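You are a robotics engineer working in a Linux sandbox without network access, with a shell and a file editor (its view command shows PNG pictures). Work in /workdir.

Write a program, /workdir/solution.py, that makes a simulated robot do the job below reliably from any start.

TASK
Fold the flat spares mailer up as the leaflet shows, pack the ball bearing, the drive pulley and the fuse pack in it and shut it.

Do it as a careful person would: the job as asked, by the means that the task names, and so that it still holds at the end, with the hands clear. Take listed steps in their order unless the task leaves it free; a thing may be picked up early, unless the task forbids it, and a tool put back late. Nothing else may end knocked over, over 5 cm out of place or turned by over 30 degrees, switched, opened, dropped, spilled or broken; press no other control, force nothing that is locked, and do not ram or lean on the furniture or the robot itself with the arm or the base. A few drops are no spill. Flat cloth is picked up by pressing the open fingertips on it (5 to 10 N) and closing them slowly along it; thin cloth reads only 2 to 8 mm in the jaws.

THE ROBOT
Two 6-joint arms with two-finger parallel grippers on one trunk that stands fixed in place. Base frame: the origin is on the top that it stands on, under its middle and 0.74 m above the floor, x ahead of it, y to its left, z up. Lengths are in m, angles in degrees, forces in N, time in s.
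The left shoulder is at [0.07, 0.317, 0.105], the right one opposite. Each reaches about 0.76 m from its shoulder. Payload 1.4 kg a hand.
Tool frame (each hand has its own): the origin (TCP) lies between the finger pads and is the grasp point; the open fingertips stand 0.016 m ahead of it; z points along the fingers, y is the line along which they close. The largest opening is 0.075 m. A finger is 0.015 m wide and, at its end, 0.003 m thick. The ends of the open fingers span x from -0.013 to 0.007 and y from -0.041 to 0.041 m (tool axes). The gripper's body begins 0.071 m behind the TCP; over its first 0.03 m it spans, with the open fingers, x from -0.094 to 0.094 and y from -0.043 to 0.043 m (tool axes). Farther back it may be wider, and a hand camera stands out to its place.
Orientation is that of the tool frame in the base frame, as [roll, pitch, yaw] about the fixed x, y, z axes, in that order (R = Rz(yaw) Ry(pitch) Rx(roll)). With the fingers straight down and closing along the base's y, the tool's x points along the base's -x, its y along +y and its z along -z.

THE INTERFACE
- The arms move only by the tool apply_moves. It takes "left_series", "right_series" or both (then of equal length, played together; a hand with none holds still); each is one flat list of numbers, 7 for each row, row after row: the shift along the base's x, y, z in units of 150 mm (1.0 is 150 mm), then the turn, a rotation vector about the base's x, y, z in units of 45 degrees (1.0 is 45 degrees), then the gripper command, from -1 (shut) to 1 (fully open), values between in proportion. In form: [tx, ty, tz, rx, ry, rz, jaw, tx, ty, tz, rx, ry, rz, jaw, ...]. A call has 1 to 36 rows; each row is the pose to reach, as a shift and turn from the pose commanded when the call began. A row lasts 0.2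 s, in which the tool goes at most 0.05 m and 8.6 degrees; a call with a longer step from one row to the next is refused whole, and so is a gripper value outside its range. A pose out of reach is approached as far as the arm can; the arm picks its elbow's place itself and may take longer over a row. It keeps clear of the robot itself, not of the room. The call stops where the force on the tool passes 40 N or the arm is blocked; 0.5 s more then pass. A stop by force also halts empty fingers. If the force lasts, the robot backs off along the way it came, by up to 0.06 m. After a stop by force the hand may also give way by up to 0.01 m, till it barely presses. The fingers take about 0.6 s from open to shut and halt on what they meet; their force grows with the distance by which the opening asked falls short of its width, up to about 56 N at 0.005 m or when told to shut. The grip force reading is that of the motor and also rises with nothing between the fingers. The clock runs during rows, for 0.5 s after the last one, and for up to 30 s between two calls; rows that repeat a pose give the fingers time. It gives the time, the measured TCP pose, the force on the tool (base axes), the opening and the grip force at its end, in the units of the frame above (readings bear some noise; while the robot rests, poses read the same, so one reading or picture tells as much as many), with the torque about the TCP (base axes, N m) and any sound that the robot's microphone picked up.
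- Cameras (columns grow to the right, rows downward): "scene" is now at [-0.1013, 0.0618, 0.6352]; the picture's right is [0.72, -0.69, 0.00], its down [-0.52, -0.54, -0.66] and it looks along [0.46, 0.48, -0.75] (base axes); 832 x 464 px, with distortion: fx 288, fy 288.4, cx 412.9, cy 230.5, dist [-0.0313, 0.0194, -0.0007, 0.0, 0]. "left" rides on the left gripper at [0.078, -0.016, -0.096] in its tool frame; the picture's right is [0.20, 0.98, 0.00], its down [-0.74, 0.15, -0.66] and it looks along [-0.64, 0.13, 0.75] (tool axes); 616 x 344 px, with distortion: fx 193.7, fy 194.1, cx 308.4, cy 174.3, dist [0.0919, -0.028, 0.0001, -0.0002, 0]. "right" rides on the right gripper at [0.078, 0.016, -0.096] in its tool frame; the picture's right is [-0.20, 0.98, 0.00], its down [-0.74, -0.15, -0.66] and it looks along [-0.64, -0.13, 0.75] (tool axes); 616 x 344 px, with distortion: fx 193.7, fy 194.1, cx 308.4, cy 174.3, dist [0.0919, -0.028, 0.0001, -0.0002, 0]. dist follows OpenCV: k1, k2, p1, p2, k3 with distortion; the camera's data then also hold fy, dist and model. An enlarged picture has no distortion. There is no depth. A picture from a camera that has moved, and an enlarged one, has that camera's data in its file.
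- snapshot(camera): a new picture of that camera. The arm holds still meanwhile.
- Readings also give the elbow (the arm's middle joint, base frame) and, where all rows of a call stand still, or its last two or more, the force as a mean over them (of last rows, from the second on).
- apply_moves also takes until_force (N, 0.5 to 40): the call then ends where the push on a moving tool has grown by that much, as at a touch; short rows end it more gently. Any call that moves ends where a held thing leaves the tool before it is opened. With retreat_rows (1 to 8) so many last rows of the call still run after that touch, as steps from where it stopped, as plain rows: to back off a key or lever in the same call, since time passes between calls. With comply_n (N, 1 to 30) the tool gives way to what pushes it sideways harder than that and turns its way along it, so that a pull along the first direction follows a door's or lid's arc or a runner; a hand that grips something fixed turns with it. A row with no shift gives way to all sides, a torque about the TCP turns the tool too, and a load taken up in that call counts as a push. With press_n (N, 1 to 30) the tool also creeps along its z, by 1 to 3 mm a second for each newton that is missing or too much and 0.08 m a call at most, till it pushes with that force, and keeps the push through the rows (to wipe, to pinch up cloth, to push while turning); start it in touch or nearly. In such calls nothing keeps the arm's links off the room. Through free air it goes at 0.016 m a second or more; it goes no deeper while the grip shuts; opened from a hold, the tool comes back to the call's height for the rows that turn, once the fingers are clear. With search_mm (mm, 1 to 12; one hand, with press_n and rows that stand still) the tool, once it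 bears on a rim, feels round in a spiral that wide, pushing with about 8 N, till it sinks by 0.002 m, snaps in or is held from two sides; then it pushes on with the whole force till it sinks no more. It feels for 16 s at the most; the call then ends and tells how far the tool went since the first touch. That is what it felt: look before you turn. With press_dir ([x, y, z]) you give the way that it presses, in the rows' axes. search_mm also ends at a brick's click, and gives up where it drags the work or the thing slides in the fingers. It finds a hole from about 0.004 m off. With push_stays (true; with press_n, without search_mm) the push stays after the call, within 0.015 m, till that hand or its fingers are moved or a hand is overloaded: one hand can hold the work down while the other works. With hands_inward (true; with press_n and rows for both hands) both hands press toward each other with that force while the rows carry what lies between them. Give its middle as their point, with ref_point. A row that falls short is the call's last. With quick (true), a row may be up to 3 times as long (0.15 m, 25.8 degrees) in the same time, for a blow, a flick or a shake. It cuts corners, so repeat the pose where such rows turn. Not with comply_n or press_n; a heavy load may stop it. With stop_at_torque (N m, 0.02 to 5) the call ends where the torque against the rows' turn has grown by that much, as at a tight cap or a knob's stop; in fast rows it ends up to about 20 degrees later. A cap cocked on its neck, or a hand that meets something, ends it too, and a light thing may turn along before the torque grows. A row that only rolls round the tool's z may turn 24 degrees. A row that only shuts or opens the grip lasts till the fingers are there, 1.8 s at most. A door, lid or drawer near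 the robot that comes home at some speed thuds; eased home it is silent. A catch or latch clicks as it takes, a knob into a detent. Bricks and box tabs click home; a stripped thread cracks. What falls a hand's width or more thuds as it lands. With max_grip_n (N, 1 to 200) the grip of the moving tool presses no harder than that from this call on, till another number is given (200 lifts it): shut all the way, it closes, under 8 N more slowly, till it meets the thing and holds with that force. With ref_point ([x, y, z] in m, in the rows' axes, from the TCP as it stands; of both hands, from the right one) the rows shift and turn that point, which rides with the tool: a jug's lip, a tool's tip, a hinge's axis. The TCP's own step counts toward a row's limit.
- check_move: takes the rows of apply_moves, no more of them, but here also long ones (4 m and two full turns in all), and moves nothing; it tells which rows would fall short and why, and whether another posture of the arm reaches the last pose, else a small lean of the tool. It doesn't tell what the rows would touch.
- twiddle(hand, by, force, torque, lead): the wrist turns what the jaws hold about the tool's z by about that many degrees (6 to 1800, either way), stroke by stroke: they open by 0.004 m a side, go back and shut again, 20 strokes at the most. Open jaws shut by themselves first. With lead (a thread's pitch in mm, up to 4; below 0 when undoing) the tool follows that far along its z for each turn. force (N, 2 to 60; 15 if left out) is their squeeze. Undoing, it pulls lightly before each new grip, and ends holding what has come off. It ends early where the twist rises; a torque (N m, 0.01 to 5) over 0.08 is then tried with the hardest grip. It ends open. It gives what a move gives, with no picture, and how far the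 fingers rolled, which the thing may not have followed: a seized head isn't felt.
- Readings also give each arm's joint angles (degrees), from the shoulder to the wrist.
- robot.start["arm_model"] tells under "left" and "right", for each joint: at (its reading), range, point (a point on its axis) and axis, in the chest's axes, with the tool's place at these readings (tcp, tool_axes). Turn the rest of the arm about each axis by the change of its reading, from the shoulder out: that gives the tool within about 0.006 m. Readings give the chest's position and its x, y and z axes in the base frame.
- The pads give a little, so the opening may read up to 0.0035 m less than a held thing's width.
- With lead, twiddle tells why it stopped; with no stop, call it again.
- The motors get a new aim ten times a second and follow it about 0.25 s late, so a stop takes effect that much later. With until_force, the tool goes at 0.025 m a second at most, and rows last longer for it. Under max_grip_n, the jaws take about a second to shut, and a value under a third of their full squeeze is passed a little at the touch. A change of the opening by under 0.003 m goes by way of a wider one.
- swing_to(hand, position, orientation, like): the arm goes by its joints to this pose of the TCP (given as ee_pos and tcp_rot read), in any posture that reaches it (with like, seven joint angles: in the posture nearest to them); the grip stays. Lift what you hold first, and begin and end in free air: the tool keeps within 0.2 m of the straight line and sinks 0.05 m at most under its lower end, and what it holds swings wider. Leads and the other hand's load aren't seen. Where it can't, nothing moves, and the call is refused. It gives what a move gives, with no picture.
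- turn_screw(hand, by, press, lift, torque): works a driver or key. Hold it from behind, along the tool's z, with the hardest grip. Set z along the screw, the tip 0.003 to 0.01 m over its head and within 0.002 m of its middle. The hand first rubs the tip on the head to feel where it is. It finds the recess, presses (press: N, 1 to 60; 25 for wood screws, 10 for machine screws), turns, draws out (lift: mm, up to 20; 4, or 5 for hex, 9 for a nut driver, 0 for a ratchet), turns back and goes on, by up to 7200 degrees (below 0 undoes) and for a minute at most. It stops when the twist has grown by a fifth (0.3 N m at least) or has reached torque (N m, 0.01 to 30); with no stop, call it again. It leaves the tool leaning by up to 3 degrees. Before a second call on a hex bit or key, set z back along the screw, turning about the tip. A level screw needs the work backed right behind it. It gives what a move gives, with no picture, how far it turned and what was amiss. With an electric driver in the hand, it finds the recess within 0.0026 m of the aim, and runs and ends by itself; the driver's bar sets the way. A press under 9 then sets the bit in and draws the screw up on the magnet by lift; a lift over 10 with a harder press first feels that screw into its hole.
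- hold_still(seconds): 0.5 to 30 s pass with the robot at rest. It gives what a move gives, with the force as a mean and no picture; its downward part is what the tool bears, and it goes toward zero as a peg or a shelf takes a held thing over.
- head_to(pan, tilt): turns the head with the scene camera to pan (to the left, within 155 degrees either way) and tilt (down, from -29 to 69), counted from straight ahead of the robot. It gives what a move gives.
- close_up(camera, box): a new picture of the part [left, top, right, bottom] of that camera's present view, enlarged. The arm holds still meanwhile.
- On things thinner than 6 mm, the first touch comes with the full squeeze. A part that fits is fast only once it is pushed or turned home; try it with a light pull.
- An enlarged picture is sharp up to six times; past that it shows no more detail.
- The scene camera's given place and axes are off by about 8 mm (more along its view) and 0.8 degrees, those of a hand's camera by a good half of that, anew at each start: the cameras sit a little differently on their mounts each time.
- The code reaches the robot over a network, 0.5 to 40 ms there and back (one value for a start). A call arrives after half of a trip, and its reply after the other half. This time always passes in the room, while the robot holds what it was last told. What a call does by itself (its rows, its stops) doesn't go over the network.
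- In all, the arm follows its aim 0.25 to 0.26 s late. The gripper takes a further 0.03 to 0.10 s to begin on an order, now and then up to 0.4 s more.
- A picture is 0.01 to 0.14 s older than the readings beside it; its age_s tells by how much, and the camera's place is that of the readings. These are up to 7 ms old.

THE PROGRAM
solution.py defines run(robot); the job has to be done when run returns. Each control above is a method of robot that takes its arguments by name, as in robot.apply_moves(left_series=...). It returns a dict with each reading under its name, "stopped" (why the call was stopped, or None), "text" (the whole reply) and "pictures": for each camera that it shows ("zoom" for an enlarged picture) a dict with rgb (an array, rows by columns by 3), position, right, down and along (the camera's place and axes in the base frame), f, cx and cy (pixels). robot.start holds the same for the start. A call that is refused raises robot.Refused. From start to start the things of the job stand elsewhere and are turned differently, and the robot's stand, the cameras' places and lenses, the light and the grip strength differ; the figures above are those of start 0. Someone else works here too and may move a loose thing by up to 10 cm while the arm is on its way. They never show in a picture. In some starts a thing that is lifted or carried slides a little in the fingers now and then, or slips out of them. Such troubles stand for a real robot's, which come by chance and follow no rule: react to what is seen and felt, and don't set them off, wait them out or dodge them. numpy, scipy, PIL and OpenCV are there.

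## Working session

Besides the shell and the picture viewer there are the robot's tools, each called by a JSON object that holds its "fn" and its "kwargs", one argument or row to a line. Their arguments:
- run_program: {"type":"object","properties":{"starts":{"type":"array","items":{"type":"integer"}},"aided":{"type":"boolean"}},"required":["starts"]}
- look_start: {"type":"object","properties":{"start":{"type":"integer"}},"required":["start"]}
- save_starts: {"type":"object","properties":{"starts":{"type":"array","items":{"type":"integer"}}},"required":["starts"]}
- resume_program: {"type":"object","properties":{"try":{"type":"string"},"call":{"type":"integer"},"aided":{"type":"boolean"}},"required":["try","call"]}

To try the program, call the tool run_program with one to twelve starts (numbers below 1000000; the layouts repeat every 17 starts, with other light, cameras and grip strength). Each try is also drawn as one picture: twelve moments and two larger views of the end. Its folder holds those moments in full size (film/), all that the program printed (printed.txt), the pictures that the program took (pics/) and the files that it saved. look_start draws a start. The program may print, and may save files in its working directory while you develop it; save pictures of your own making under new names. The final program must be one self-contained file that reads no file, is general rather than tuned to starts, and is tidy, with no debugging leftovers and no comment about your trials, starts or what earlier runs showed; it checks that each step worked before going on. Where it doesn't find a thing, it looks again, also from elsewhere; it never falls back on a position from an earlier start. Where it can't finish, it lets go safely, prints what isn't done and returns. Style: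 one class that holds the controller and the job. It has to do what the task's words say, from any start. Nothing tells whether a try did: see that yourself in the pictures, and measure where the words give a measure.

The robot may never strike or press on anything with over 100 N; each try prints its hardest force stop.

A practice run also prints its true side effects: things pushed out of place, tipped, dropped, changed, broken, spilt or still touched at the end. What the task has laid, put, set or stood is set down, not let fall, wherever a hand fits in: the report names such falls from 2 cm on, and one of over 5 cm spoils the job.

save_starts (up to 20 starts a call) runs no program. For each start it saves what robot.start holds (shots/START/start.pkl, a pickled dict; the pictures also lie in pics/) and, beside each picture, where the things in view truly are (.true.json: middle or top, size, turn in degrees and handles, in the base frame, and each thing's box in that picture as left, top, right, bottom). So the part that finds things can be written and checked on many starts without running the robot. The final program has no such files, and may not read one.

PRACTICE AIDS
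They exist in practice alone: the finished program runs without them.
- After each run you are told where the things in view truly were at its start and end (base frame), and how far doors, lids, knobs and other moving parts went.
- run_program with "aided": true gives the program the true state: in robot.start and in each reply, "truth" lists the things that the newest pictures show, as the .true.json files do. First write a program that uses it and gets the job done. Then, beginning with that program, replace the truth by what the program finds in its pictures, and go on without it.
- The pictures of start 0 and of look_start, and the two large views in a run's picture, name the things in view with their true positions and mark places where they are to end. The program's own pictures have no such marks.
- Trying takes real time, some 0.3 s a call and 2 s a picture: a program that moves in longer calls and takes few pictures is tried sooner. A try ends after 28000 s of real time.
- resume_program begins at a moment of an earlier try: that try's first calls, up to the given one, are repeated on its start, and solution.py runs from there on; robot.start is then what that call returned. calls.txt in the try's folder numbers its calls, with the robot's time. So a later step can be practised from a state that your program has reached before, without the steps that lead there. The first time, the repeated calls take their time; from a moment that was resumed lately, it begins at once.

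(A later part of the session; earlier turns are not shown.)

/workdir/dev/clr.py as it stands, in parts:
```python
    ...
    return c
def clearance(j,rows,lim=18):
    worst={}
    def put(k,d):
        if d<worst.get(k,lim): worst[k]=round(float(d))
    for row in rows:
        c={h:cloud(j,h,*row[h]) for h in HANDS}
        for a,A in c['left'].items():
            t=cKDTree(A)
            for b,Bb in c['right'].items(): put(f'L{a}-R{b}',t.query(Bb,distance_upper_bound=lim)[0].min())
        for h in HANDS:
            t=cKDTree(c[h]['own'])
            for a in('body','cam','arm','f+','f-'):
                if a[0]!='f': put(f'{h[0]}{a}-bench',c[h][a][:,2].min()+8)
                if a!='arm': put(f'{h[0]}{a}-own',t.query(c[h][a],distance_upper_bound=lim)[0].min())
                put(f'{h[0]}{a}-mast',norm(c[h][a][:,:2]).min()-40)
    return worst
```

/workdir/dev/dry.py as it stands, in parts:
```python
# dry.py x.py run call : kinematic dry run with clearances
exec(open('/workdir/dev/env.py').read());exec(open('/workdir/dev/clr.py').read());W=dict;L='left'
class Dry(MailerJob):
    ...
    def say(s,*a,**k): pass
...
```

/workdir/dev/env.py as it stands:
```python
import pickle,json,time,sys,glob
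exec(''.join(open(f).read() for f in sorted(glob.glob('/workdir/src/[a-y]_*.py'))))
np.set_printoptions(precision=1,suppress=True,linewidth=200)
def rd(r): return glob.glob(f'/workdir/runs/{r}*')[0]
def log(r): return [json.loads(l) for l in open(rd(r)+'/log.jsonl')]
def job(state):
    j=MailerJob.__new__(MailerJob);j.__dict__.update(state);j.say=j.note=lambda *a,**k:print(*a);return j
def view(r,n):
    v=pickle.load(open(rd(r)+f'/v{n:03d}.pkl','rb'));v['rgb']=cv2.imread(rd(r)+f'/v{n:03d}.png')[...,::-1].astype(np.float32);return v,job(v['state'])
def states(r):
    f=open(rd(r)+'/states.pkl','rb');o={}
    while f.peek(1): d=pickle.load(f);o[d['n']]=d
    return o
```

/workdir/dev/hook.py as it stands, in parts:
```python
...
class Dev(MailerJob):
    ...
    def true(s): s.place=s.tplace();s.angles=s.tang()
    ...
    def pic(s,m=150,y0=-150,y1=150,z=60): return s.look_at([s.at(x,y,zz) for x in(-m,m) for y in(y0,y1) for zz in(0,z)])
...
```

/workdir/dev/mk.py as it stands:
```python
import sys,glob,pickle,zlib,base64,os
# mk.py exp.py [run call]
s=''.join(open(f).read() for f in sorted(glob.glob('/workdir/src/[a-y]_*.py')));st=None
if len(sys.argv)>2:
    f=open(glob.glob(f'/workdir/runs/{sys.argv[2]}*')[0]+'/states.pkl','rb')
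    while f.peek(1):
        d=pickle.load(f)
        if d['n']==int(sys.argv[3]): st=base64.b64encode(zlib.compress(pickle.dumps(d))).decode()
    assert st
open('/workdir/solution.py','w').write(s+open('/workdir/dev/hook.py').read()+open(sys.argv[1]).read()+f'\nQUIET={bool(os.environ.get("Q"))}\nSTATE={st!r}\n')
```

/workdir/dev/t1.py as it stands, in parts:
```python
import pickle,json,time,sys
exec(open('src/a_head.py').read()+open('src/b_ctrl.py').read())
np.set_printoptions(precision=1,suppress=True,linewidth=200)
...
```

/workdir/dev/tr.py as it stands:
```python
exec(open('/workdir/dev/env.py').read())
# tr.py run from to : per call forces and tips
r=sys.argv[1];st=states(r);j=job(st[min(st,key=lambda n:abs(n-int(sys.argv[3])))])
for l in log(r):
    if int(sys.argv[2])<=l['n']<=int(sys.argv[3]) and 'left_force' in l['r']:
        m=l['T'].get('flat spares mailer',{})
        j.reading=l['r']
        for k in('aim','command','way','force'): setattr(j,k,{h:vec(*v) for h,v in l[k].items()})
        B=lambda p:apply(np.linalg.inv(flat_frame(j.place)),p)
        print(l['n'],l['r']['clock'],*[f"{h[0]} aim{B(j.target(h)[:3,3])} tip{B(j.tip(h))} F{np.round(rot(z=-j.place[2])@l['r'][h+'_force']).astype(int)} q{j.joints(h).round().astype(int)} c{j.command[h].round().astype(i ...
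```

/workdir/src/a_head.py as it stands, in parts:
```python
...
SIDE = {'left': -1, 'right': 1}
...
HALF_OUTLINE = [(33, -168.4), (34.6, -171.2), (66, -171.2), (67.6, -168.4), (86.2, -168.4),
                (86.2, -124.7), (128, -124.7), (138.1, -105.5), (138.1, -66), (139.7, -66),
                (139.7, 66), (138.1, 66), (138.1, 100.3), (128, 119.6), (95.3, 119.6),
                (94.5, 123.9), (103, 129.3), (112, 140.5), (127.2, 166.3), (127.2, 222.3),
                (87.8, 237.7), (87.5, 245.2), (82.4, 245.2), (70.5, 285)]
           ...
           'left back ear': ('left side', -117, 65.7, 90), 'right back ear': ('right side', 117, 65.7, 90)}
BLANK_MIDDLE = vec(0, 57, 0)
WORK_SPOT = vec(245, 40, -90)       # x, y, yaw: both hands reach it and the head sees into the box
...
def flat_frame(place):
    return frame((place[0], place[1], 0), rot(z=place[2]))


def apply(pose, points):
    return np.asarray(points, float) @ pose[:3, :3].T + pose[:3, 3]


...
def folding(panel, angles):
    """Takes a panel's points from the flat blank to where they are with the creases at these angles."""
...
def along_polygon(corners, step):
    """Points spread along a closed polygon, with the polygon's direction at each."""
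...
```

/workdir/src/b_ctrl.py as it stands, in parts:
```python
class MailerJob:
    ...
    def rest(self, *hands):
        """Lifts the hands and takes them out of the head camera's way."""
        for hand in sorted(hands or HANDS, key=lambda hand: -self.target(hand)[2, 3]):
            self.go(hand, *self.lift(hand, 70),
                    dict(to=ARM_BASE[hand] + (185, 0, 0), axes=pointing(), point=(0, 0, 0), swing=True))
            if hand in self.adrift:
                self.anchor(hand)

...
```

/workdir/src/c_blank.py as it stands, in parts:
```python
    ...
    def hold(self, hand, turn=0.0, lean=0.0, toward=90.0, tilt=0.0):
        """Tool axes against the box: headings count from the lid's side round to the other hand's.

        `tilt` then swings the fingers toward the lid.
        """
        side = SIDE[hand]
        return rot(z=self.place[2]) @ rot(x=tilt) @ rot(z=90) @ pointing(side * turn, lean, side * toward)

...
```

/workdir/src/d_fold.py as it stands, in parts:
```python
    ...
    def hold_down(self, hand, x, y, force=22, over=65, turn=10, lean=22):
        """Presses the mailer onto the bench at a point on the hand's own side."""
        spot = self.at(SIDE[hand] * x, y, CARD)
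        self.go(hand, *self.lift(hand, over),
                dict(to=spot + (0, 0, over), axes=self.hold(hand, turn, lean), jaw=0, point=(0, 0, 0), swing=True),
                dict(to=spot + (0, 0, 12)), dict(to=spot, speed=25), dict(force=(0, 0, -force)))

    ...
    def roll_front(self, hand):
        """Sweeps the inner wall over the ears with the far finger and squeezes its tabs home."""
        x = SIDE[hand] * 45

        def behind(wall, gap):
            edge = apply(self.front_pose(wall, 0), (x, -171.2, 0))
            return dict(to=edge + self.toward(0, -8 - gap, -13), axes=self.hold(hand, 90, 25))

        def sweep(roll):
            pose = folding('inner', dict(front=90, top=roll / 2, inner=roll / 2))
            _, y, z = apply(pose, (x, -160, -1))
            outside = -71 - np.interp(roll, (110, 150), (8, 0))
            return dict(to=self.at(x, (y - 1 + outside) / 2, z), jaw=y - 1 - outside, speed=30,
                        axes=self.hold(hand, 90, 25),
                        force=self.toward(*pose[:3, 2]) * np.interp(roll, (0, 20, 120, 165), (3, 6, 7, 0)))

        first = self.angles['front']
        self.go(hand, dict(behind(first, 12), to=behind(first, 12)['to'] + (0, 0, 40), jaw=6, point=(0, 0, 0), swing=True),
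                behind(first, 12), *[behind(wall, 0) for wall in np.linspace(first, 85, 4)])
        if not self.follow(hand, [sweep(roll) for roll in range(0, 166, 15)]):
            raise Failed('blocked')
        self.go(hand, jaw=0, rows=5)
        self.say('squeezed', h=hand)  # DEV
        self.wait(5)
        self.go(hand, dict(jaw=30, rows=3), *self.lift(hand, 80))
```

```bash
cd /workdir && python3 -c "
from PIL import Image
a=Image.open('runs/040_start4/film.png').crop((0,620,1280,980));b=Image.open('runs/039_start4/film.png').crop((0,620,1280,980))
S=Image.new('RGB',(1280,720));S.paste(a.crop((200,60,480,218)).resize((640,360),Image.LANCZOS),(0,0));S.paste(a.crop((640,0,1280,360)),(640,0));S.paste(b.crop((200,60,480,218)).resize((640,360),Image.LANCZOS),(0,360));S.paste(b.crop((640,0,1280,360)),(640,360));S.save('view/a.png')"; python3 dev/tr.py 040 203 212 | sed 's/ c\[[^]]*\]//g; s/ q\[[^]]*\]//g; s/l aim\[[^]]*\]//'
```

```text
203 513.9  tip[-19.8  -0.1   4.9] F[-1  1 24] r aim[ 45.  -61.4  83.2] tip[ 42.9 -63.5  82.2] F[-1 -3  6]
204 514.9  tip[-19.8  -0.1   4.9] F[-1  1 24] r aim[ 45.  -57.9  75.8] tip[ 41.6 -64.7  78.9] F[ 0 -4  9]
205 515.6  tip[-19.8  -0.1   4.9] F[-1  2 24] r aim[ 45.  -57.9  75.8] tip[ 41.4 -65.2  78.4] F[-1 -6 10]
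206 516.3  tip[-19.8  -0.1   4.9] F[-1  1 24] r aim[ 45.  -57.9  75.8] tip[ 41.2 -65.4  78.4] F[-1 -3 12]
207 517.1  tip[-19.8  -0.1   4.9] F[-2  1 23] r aim[ 45.  -57.9  75.8] tip[ 41.5 -65.1  78.4] F[-1 -6 12]
208 517.9  tip[-19.8  -0.1   4.9] F[-1  1 24] r aim[ 45.  -57.9  75.8] tip[ 41.4 -65.1  78.4] F[ 1 -8 12]
209 518.8  tip[-19.8  -0.1   4.9] F[-1  1 23] r aim[ 45.  -55.4  66.9] tip[ 41.  -66.7  78.2] F[-1 -7 20]
210 519.5  tip[-19.8  -0.1   4.9] F[-2  1 23] r aim[ 45.  -55.4  66.9] tip[ 41.  -66.7  78.2] F[  0 -11  21]
211 520.3  tip[-19.8   0.    4.9] F[-1  2 24] r aim[ 45.  -55.4  66.9] tip[ 40.9 -66.9  76.6] F[ -1 -10  24]
212 521.0  tip[-19.8   0.    4.9] F[-3  2 23] r aim[ 45.  -55.4  66.9] tip[ 41.1 -66.7  76.2] F[  0 -11  24]
```

View /workdir/view/a.png

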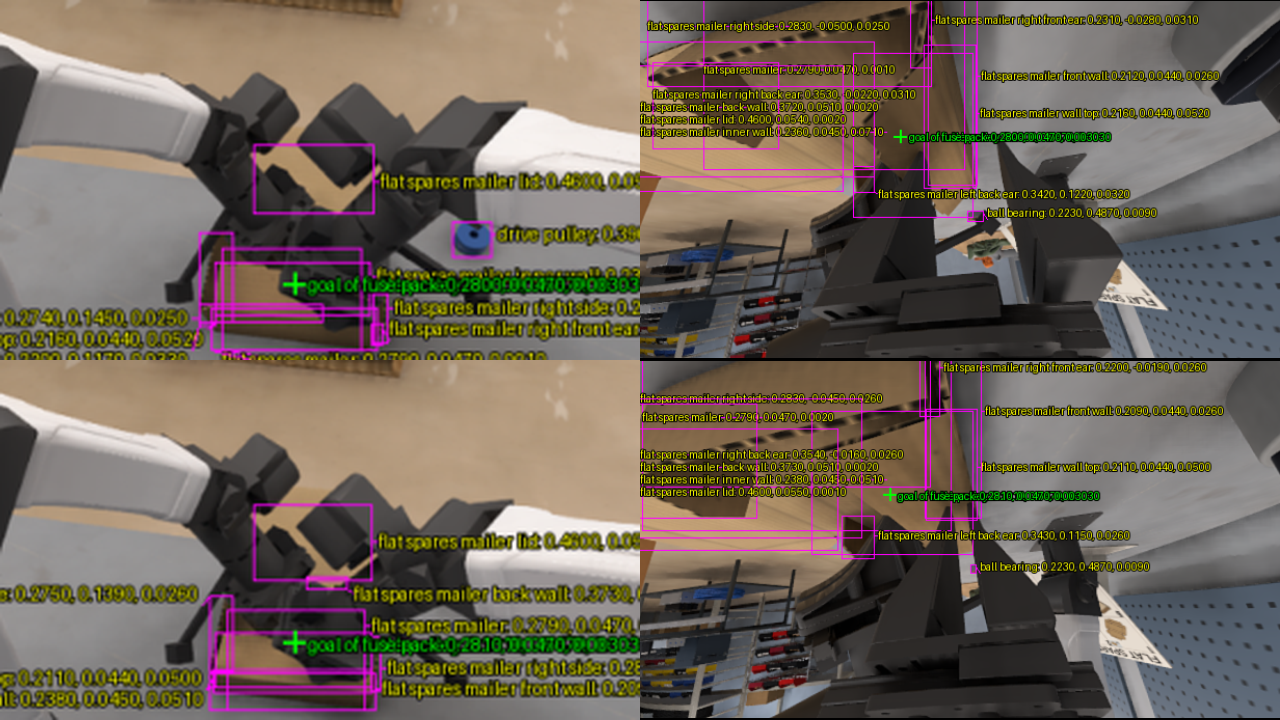

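```bash
cd /workdir && python3 - <<'EOF'
s=open('src/a_head.py').read()
s=s.replace("BLANK_MIDDLE = ","""# Panel outlines, anticlockwise: the right halves of those in the middle, and those on the right.
MIDDLE_PANELS = {'base': [(91.5, -69.1), (91.5, 69.1)], 'front': [(93.2, -117.2), (93.2, -69.1)],
                 'top': [(89.1, -123.9), (89.1, -117.2)], 'inner': [*HALF_OUTLINE[:5], (86.2, -123.9)],
                 'back': [(91.6, 69.1), (91.6, 117.2)], 'lid': [(87.5, 117.2), (87.5, 245.2)],
                 'flap': [(82.4, 245.2), (70.5, 285)]}
RIGHT_PANELS = {'side': [(91.5, -66), (139.7, -66), (139.7, 66), (91.5, 66)],
                'wing': [(87.5, 122.8), *HALF_OUTLINE[15:21]],
                'front ear': [(95.3, -124.7), (128, -124.7), (138.1, -105.5), (138.1, -66), (95.3, -66)],
                'back ear': [(95.3, 66), (138.1, 66), (138.1, 100.3), (128, 119.6), (95.3, 119.6)]}
PANELS = {**{name: half + [(-x, y) for x, y in half[::-1]] for name, half in MIDDLE_PANELS.items()},
          **{f'{hand} {name}': [(side * x, y) for x, y in corners[::side]]
             for name, corners in RIGHT_PANELS.items() for hand, side in SIDE.items()}}
BLANK_MIDDLE = """)
open('src/a_head.py','w').write(s)
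s=open('dev/clr.py').read()
s=s.replace("def clearance(j,rows,lim=18):\n    worst={}","""def _fill(p):
    p=np.array(p,np.float32);g=np.stack(np.meshgrid(*[np.arange(a,b,4.) for a,b in zip(p.min(0),p.max(0))]),-1).reshape(-1,2)
    g=np.vstack([g[[cv2.pointPolygonTest(p,tuple(map(float,x)),False)>=0 for x in g]],along_polygon(p,3)[0]]);return np.c_[g,np.full(len(g),1.6)]
_PAN={k:_fill(p) for k,p in PANELS.items() if k!='base'}
def clearance(j,rows,lim=18):
    worst={};TP={k:cKDTree(np.vstack([apply(flat_frame(j.place)@folding(k,{**j.angles,**a}),p) for a in getattr(j,'SWEEP',[{}])])) for k,p in _PAN.items()}""")
s=s.replace("""                put(f'{h[0]}{a}-mast'""","""                for k,tp in TP.items():
                    d=tp.query(c[h][a],distance_upper_bound=8)[0].min()
                    if d<(3 if a[0]=='f' else 8): put(f'{h[0]}{a[0]}:'+''.join(w[0] for w in k.split()) if ' ' in k else f'{h[0]}{a[0]}:{k}',d)
                put(f'{h[0]}{a}-mast'""")
open('dev/clr.py','w').write(s)
s=open('src/d_fold.py').read()
s=s.replace("x = SIDE[hand] * 45","x = SIDE[hand] * 50").replace("self.hold(hand, 90, 25)","self.hold(hand, 90, 28)").replace("(110, 150), (8, 0)","(120, 150), (12, 0)")
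open('src/d_fold.py','w').write(s)
EOF
sed -i "s/if w: print(f.f_code.co_name,\(.*\),w)/if w: print(f.f_code.co_name,str(\1).replace('.0','').replace(' ',''),*[f'{k}={v}' for k,v in w.items()])/" dev/dry.py
cat > dev/x.py <<'EOF'
def main(s):
    s.WATCH=('front','top','inner','left front ear','right front ear','left side')
    s.hold_down(L,38,38,16,over=15,turn=90,lean=38)
    s.SWEEP=[dict(front=95,top=r/2,inner=r/2) for r in range(0,180,15)]
    s.roll_front('right');s.say();s.SWEEP=[{}];s.rest();s.pic();s.true();s.say()
EOF
python3 dev/dry.py dev/x.py 038 194; python3 dev/mk.py dev/x.py 038 194
```

```text
roll_front {'r':[50,-88,90]} rbody-mast=17
follow {'r':[50,-73,92]} rf:inner=0
follow {'r':[50,-68,89]} rf:inner=0
follow {'r':[50,-63,83]} rf:inner=0
follow {'r':[50,-60,76]} rf:inner=1
follow {'r':[50,-57,67]} rf:inner=0
follow {'r':[50,-56,57]} rf:inner=0
follow {'r':[50,-56,47]} rf:inner=0
follow {'r':[50,-57,37]} rf:inner=0
follow {'r':[50,-57,29]} rf:inner=0
follow {'r':[50,-57,21]} rb:inner=3 rf:inner=0
follow {'r':[50,-61,16]} rb:inner=1 rf:front=2 rf:inner=0
roll_front {'r':[50,-61,16]} rb:inner=1 rf:front=1 rf:rfe=1 rf:inner=0 rf:top=0
roll_front {'r':[50,-61,80]} rb:inner=1 rf:front=1 rf:top=1 rf:inner=0 rf:rfe=0
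dry time 41
```

{"fn": "resume_program", "kwargs": {
  "try": "038_start4",
  "call": 194,
  "aided": true
}}

```text
start 4: the program ran to its end; ended at 542 s after 38 calls; force stops 0; side effects: kit box is still touched; kit box front is still touched; kit box inner is still touched; picture: runs/041_start4/film.png
truly, at the start (base frame, m): flat spares mailer middle [0.258, 0.089, 0.002], turned -12.0 degrees; ball bearing middle [0.223, 0.487, 0.009], turned 112.0 degrees; flat spares mailer inside top [0.258, 0.09, 0.003], turned -12.0 degrees; drive pulley middle [0.384, -0.153, 0.009], turned -179.0 degrees; fuse pack middle [0.193, 0.609, 0.009], turned 1.0 degrees; flat spares mailer right lid wing middle [0.398, 0.248, 0.002], turned to 0.0 degrees (shut 90.0, open 0.0); flat spares mailer lid flap middle [0.312, 0.348, 0.002], turned to 0.0 degrees (shut 90.0, open 0.0); flat spares mailer lid middle [0.295, 0.266, 0.002], turned to -0.0 degrees (shut 90.0, open 0.0); flat spares mailer right back ear middle [0.39, 0.156, 0.002], turned to 0.0 degrees (shut 90.0, open 0.0); flat spares mailer back wall middle [0.277, 0.18, 0.002], turned to -0.0 degrees (shut 90.0, open 0.0); flat spares mailer left lid wing middle [0.193, 0.29, 0.002], turned to 0.0 degrees (shut 90.0, open 0.0); flat spares mailer right side middle [0.371, 0.065, 0.002], turned to 0.0 degrees (shut 90.0, open 0.0); flat spares mailer left back ear middle [0.164, 0.203, 0.002], turned to 0.0 degrees (shut 90.0, open 0.0); flat spares mailer right front ear middle [0.352, -0.028, 0.002], turned to -0.0 degrees (shut 90.0, open 0.0); flat spares mailer inner wall middle [0.228, -0.056, 0.002], turned to 0.0 degrees (shut 90.0, open 0.0); flat spares mailer left side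 middle [0.145, 0.112, 0.002], turned to 0.0 degrees (shut 90.0, open 0.0)
truly, at the end (base frame, m): flat spares mailer middle [0.28, 0.046, 0.002], turned -87.0 degrees; ball bearing middle [0.223, 0.487, 0.009], turned 112.0 degrees; flat spares mailer inside top [0.282, 0.046, 0.003], turned -87.0 degrees; drive pulley middle [0.39, -0.168, 0.009], turned -171.0 degrees; fuse pack middle [0.193, 0.609, 0.009], turned 1.0 degrees; flat spares mailer left back ear middle [0.343, 0.128, 0.035], turned to 88.2 degrees (shut 90.0, open 0.0); flat spares mailer right front ear middle [0.248, -0.053, 0.026], turned to 169.4 degrees (shut 90.0, open 0.0); flat spares mailer wall top middle [0.22, 0.043, 0.047], turned to 124.5 degrees (shut 90.0, open 0.0); flat spares mailer inner wall middle [0.238, 0.043, 0.027], turned to 5.9 degrees (shut 90.0, open 0.0); flat spares mailer front wall middle [0.214, 0.042, 0.026], turned to 97.8 degrees (shut 90.0, open 0.0); flat spares mailer left side middle [0.275, 0.148, 0.023], turned to 62.1 degrees (shut 90.0, open 0.0); flat spares mailer right side middle [0.285, -0.056, 0.023], turned to 64.4 degrees (shut 90.0, open 0.0); flat spares mailer back wall middle [0.373, 0.05, 0.002], turned to 0.1 degrees (shut 90.0, open 0.0); flat spares mailer left front ear middle [0.238, 0.141, 0.025], turned to 169.1 degrees (shut 90.0, open 0.0); flat spares mailer right back ear middle [0.355, -0.029, 0.035], turned to 77.6 degrees (shut 90.0, open 0.0); flat spares mailer lid middle [0.461, 0.055, 0.002], turned to -0.2 degrees (shut 90.0, open 0.0)
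truly, parts that move: flat spares mailer right lid wing turns from 90 (shut) to 0 (open) degrees: 0 at the start, 0 to 0 on the way, 0 at the end; flat spares mailer lid flap turns from 90 (shut) to 0 (open) degrees: 0 at the start, 0 to 0 on the way, 0 at the end; flat spares mailer lid turns from 90 (shut) to 0 (open) degrees: -0 at the start, -0.2 to -0 on the way, -0.2 at the end; flat spares mailer right back ear turns from 90 (shut) to 0 (open) degrees: 0 at the start, 0 to 77.6 on the way, 77.6 at the end; flat spares mailer back wall turns from 90 (shut) to 0 (open) degrees: -0 at the start, -0 to 0.2 on the way, 0.1 at the end; flat spares mailer left lid wing turns from 90 (shut) to 0 (open) degrees: 0 at the start, 0 to 0.3 on the way, 0.3 at the end; flat spares mailer right side turns from 90 (shut) to 0 (open) degrees: 0 at the start, 0 to 79.9 on the way, 64.4 at the end; flat spares mailer left back ear turns from 90 (shut) to 0 (open) degrees: 0 at the start, 0 to 88.2 on the way, 88.2 at the end
197: e-3,-2,1 F-0,3,0 90/4/4/91/90/78
198: e-3,-2,1 F-0,5,-1 93/9/7/103/106/77
199: e-2,-4,0 F-1,5,-3 95/15/13/114/123/77
200: e-2,-4,0 F-1,4,-3 95/15/13/116/125/76
201: e-2,-5,1 F-1,4,-3 96/15/13/116/126/76
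202: e-2,-5,1 F-2,3,-3 96/15/12/116/126/75
203: e-0,-3,0 F-2,2,-3 96/15/11/116/126/75
204: e4,4,-2 F-2,1,-4 96/17/12/117/128/74
205: e5,3,0 F-2,2,-4 97/18/12/118/131/73
206: e5,3,0 F-1,2,-4 97/18/12/119/131/72
207: e5,3,0 F0,3,-3 97/18/12/119/131/72
208: e5,3,1 F1,3,-3 98/18/12/119/131/71
209: e5,2,-4 F2,2,-3 100/22/12/128/142/70
210: e4,1,-2 F2,3,-4 102/23/12/132/146/69
211: e2,0,-0 F2,3,-4 103/24/12/136/146/68
212: e-5,4,-1 F3,1,-5 104/34/12/140/148/67
213: e-5,2,2 F2,2,-6 105/40/12/141/148/66
214: e-5,1,3 F1,2,-6 106/40/12/141/148/66
215: e-5,1,3 F1,2,-5 106/40/12/141/147/65
216: e-5,1,4 F1,2,-5 106/40/12/142/147/64
217: e-5,-1,1 F0,-0,-5 108/53/11/148/148/63
218: e-5,-2,2 F-0,-0,-5 108/54/11/149/150/63
219: e-6,-2,2 F-1,-1,-5 108/54/11/150/150/63
220: e-6,-3,2 F-2,-1,-5 108/54/11/150/150/63
221: e-6,-2,2 F-3,-1,-5 109/54/11/150/150/63
222: e-5,-3,-4 F-3,-3,-5 109/62/10/156/156/63
223: e-3,-2,-2 F-4,-4,-7 109/68/9/159/159/62
224: e-2,-2,2 F-5,-4,-8 109/79/9/163/163/62
225: e6,10,2 F-5,-6,-6 87/123/9/163/164/62
226: e9,20,4 F-4,-5,-5 70/136/8/156/157/62
227: e9,20,4 F-2,-3,-4 70/136/8/156/156/62
228: e6,13,5 F0,-0,-2 69/132/6/153/154/62
229: e1,5,6 F2,1,-0 69/129/5/152/153/62
230: e-0,2,-1 F3,2,4 79/125/6/158/159/62
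231: e1,-2,-7 F3,3,6 93/124/6/167/167/62
  >>232 stopped in row 1 (right hand): the held thing left the tool; the commanded pose is now the measured one
[232] FAILED stopped in row 1 (right hand): the held thing left the tool; the commanded pose is now the measured one l:[-39.1 37.6 6.9] F[-2 -1 4] o0 r:[47.7 -51.1 28.2] F[0 0 0] o28 | 280,46,2,-87,0 fw=98 iw=6 lfe=169 ls=62 rfe=169 rs=64 wt=124
FAILED 232 stopped in row 1 (right hand): the held thing left the tool; the commanded pose is now the measured 
[232] end t= 542.4 | 280,46,2,-87,0
```

```bash
cd /workdir; ls; ls src dev; wc -l src/* dev/*.py
```

```text
dev
pics
runs
shots
solution.py
src
start0
view
dev:
cal1.pkl
cal1.py
cal2.py
cal3.pkl
cal3.py
cal4.py
cam.py
clr.py
dry.py
e1.py
e2.py
e3.py
e4.py
e5.py
e6.py
env.py
fit.py
fr.py
hook.py
lib.py
mk.py
o.py
sheet.py
t.py
t1.py
tr.py
true_poses.json
x.py
y.py

src:
a_head.py
b_ctrl.py
c_blank.py
d_fold.py
  333 src/a_head.py
  281 src/b_ctrl.py
   82 src/c_blank.py
  147 src/d_fold.py
   35 dev/cal1.py
   16 dev/cal2.py
   42 dev/cal3.py
   13 dev/cal4.py
   18 dev/cam.py
   38 dev/clr.py
   28 dev/dry.py
   14 dev/e1.py
   14 dev/e2.py
   22 dev/e3.py
   16 dev/e4.py
   10 dev/e5.py
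   14 dev/e6.py
   13 dev/env.py
   27 dev/fit.py
   14 dev/fr.py
   72 dev/hook.py
  165 dev/lib.py
   10 dev/mk.py
   11 dev/o.py
   13 dev/sheet.py
    9 dev/t.py
   19 dev/t1.py
   10 dev/tr.py
    5 dev/x.py
    8 dev/y.py
 1499 total
```

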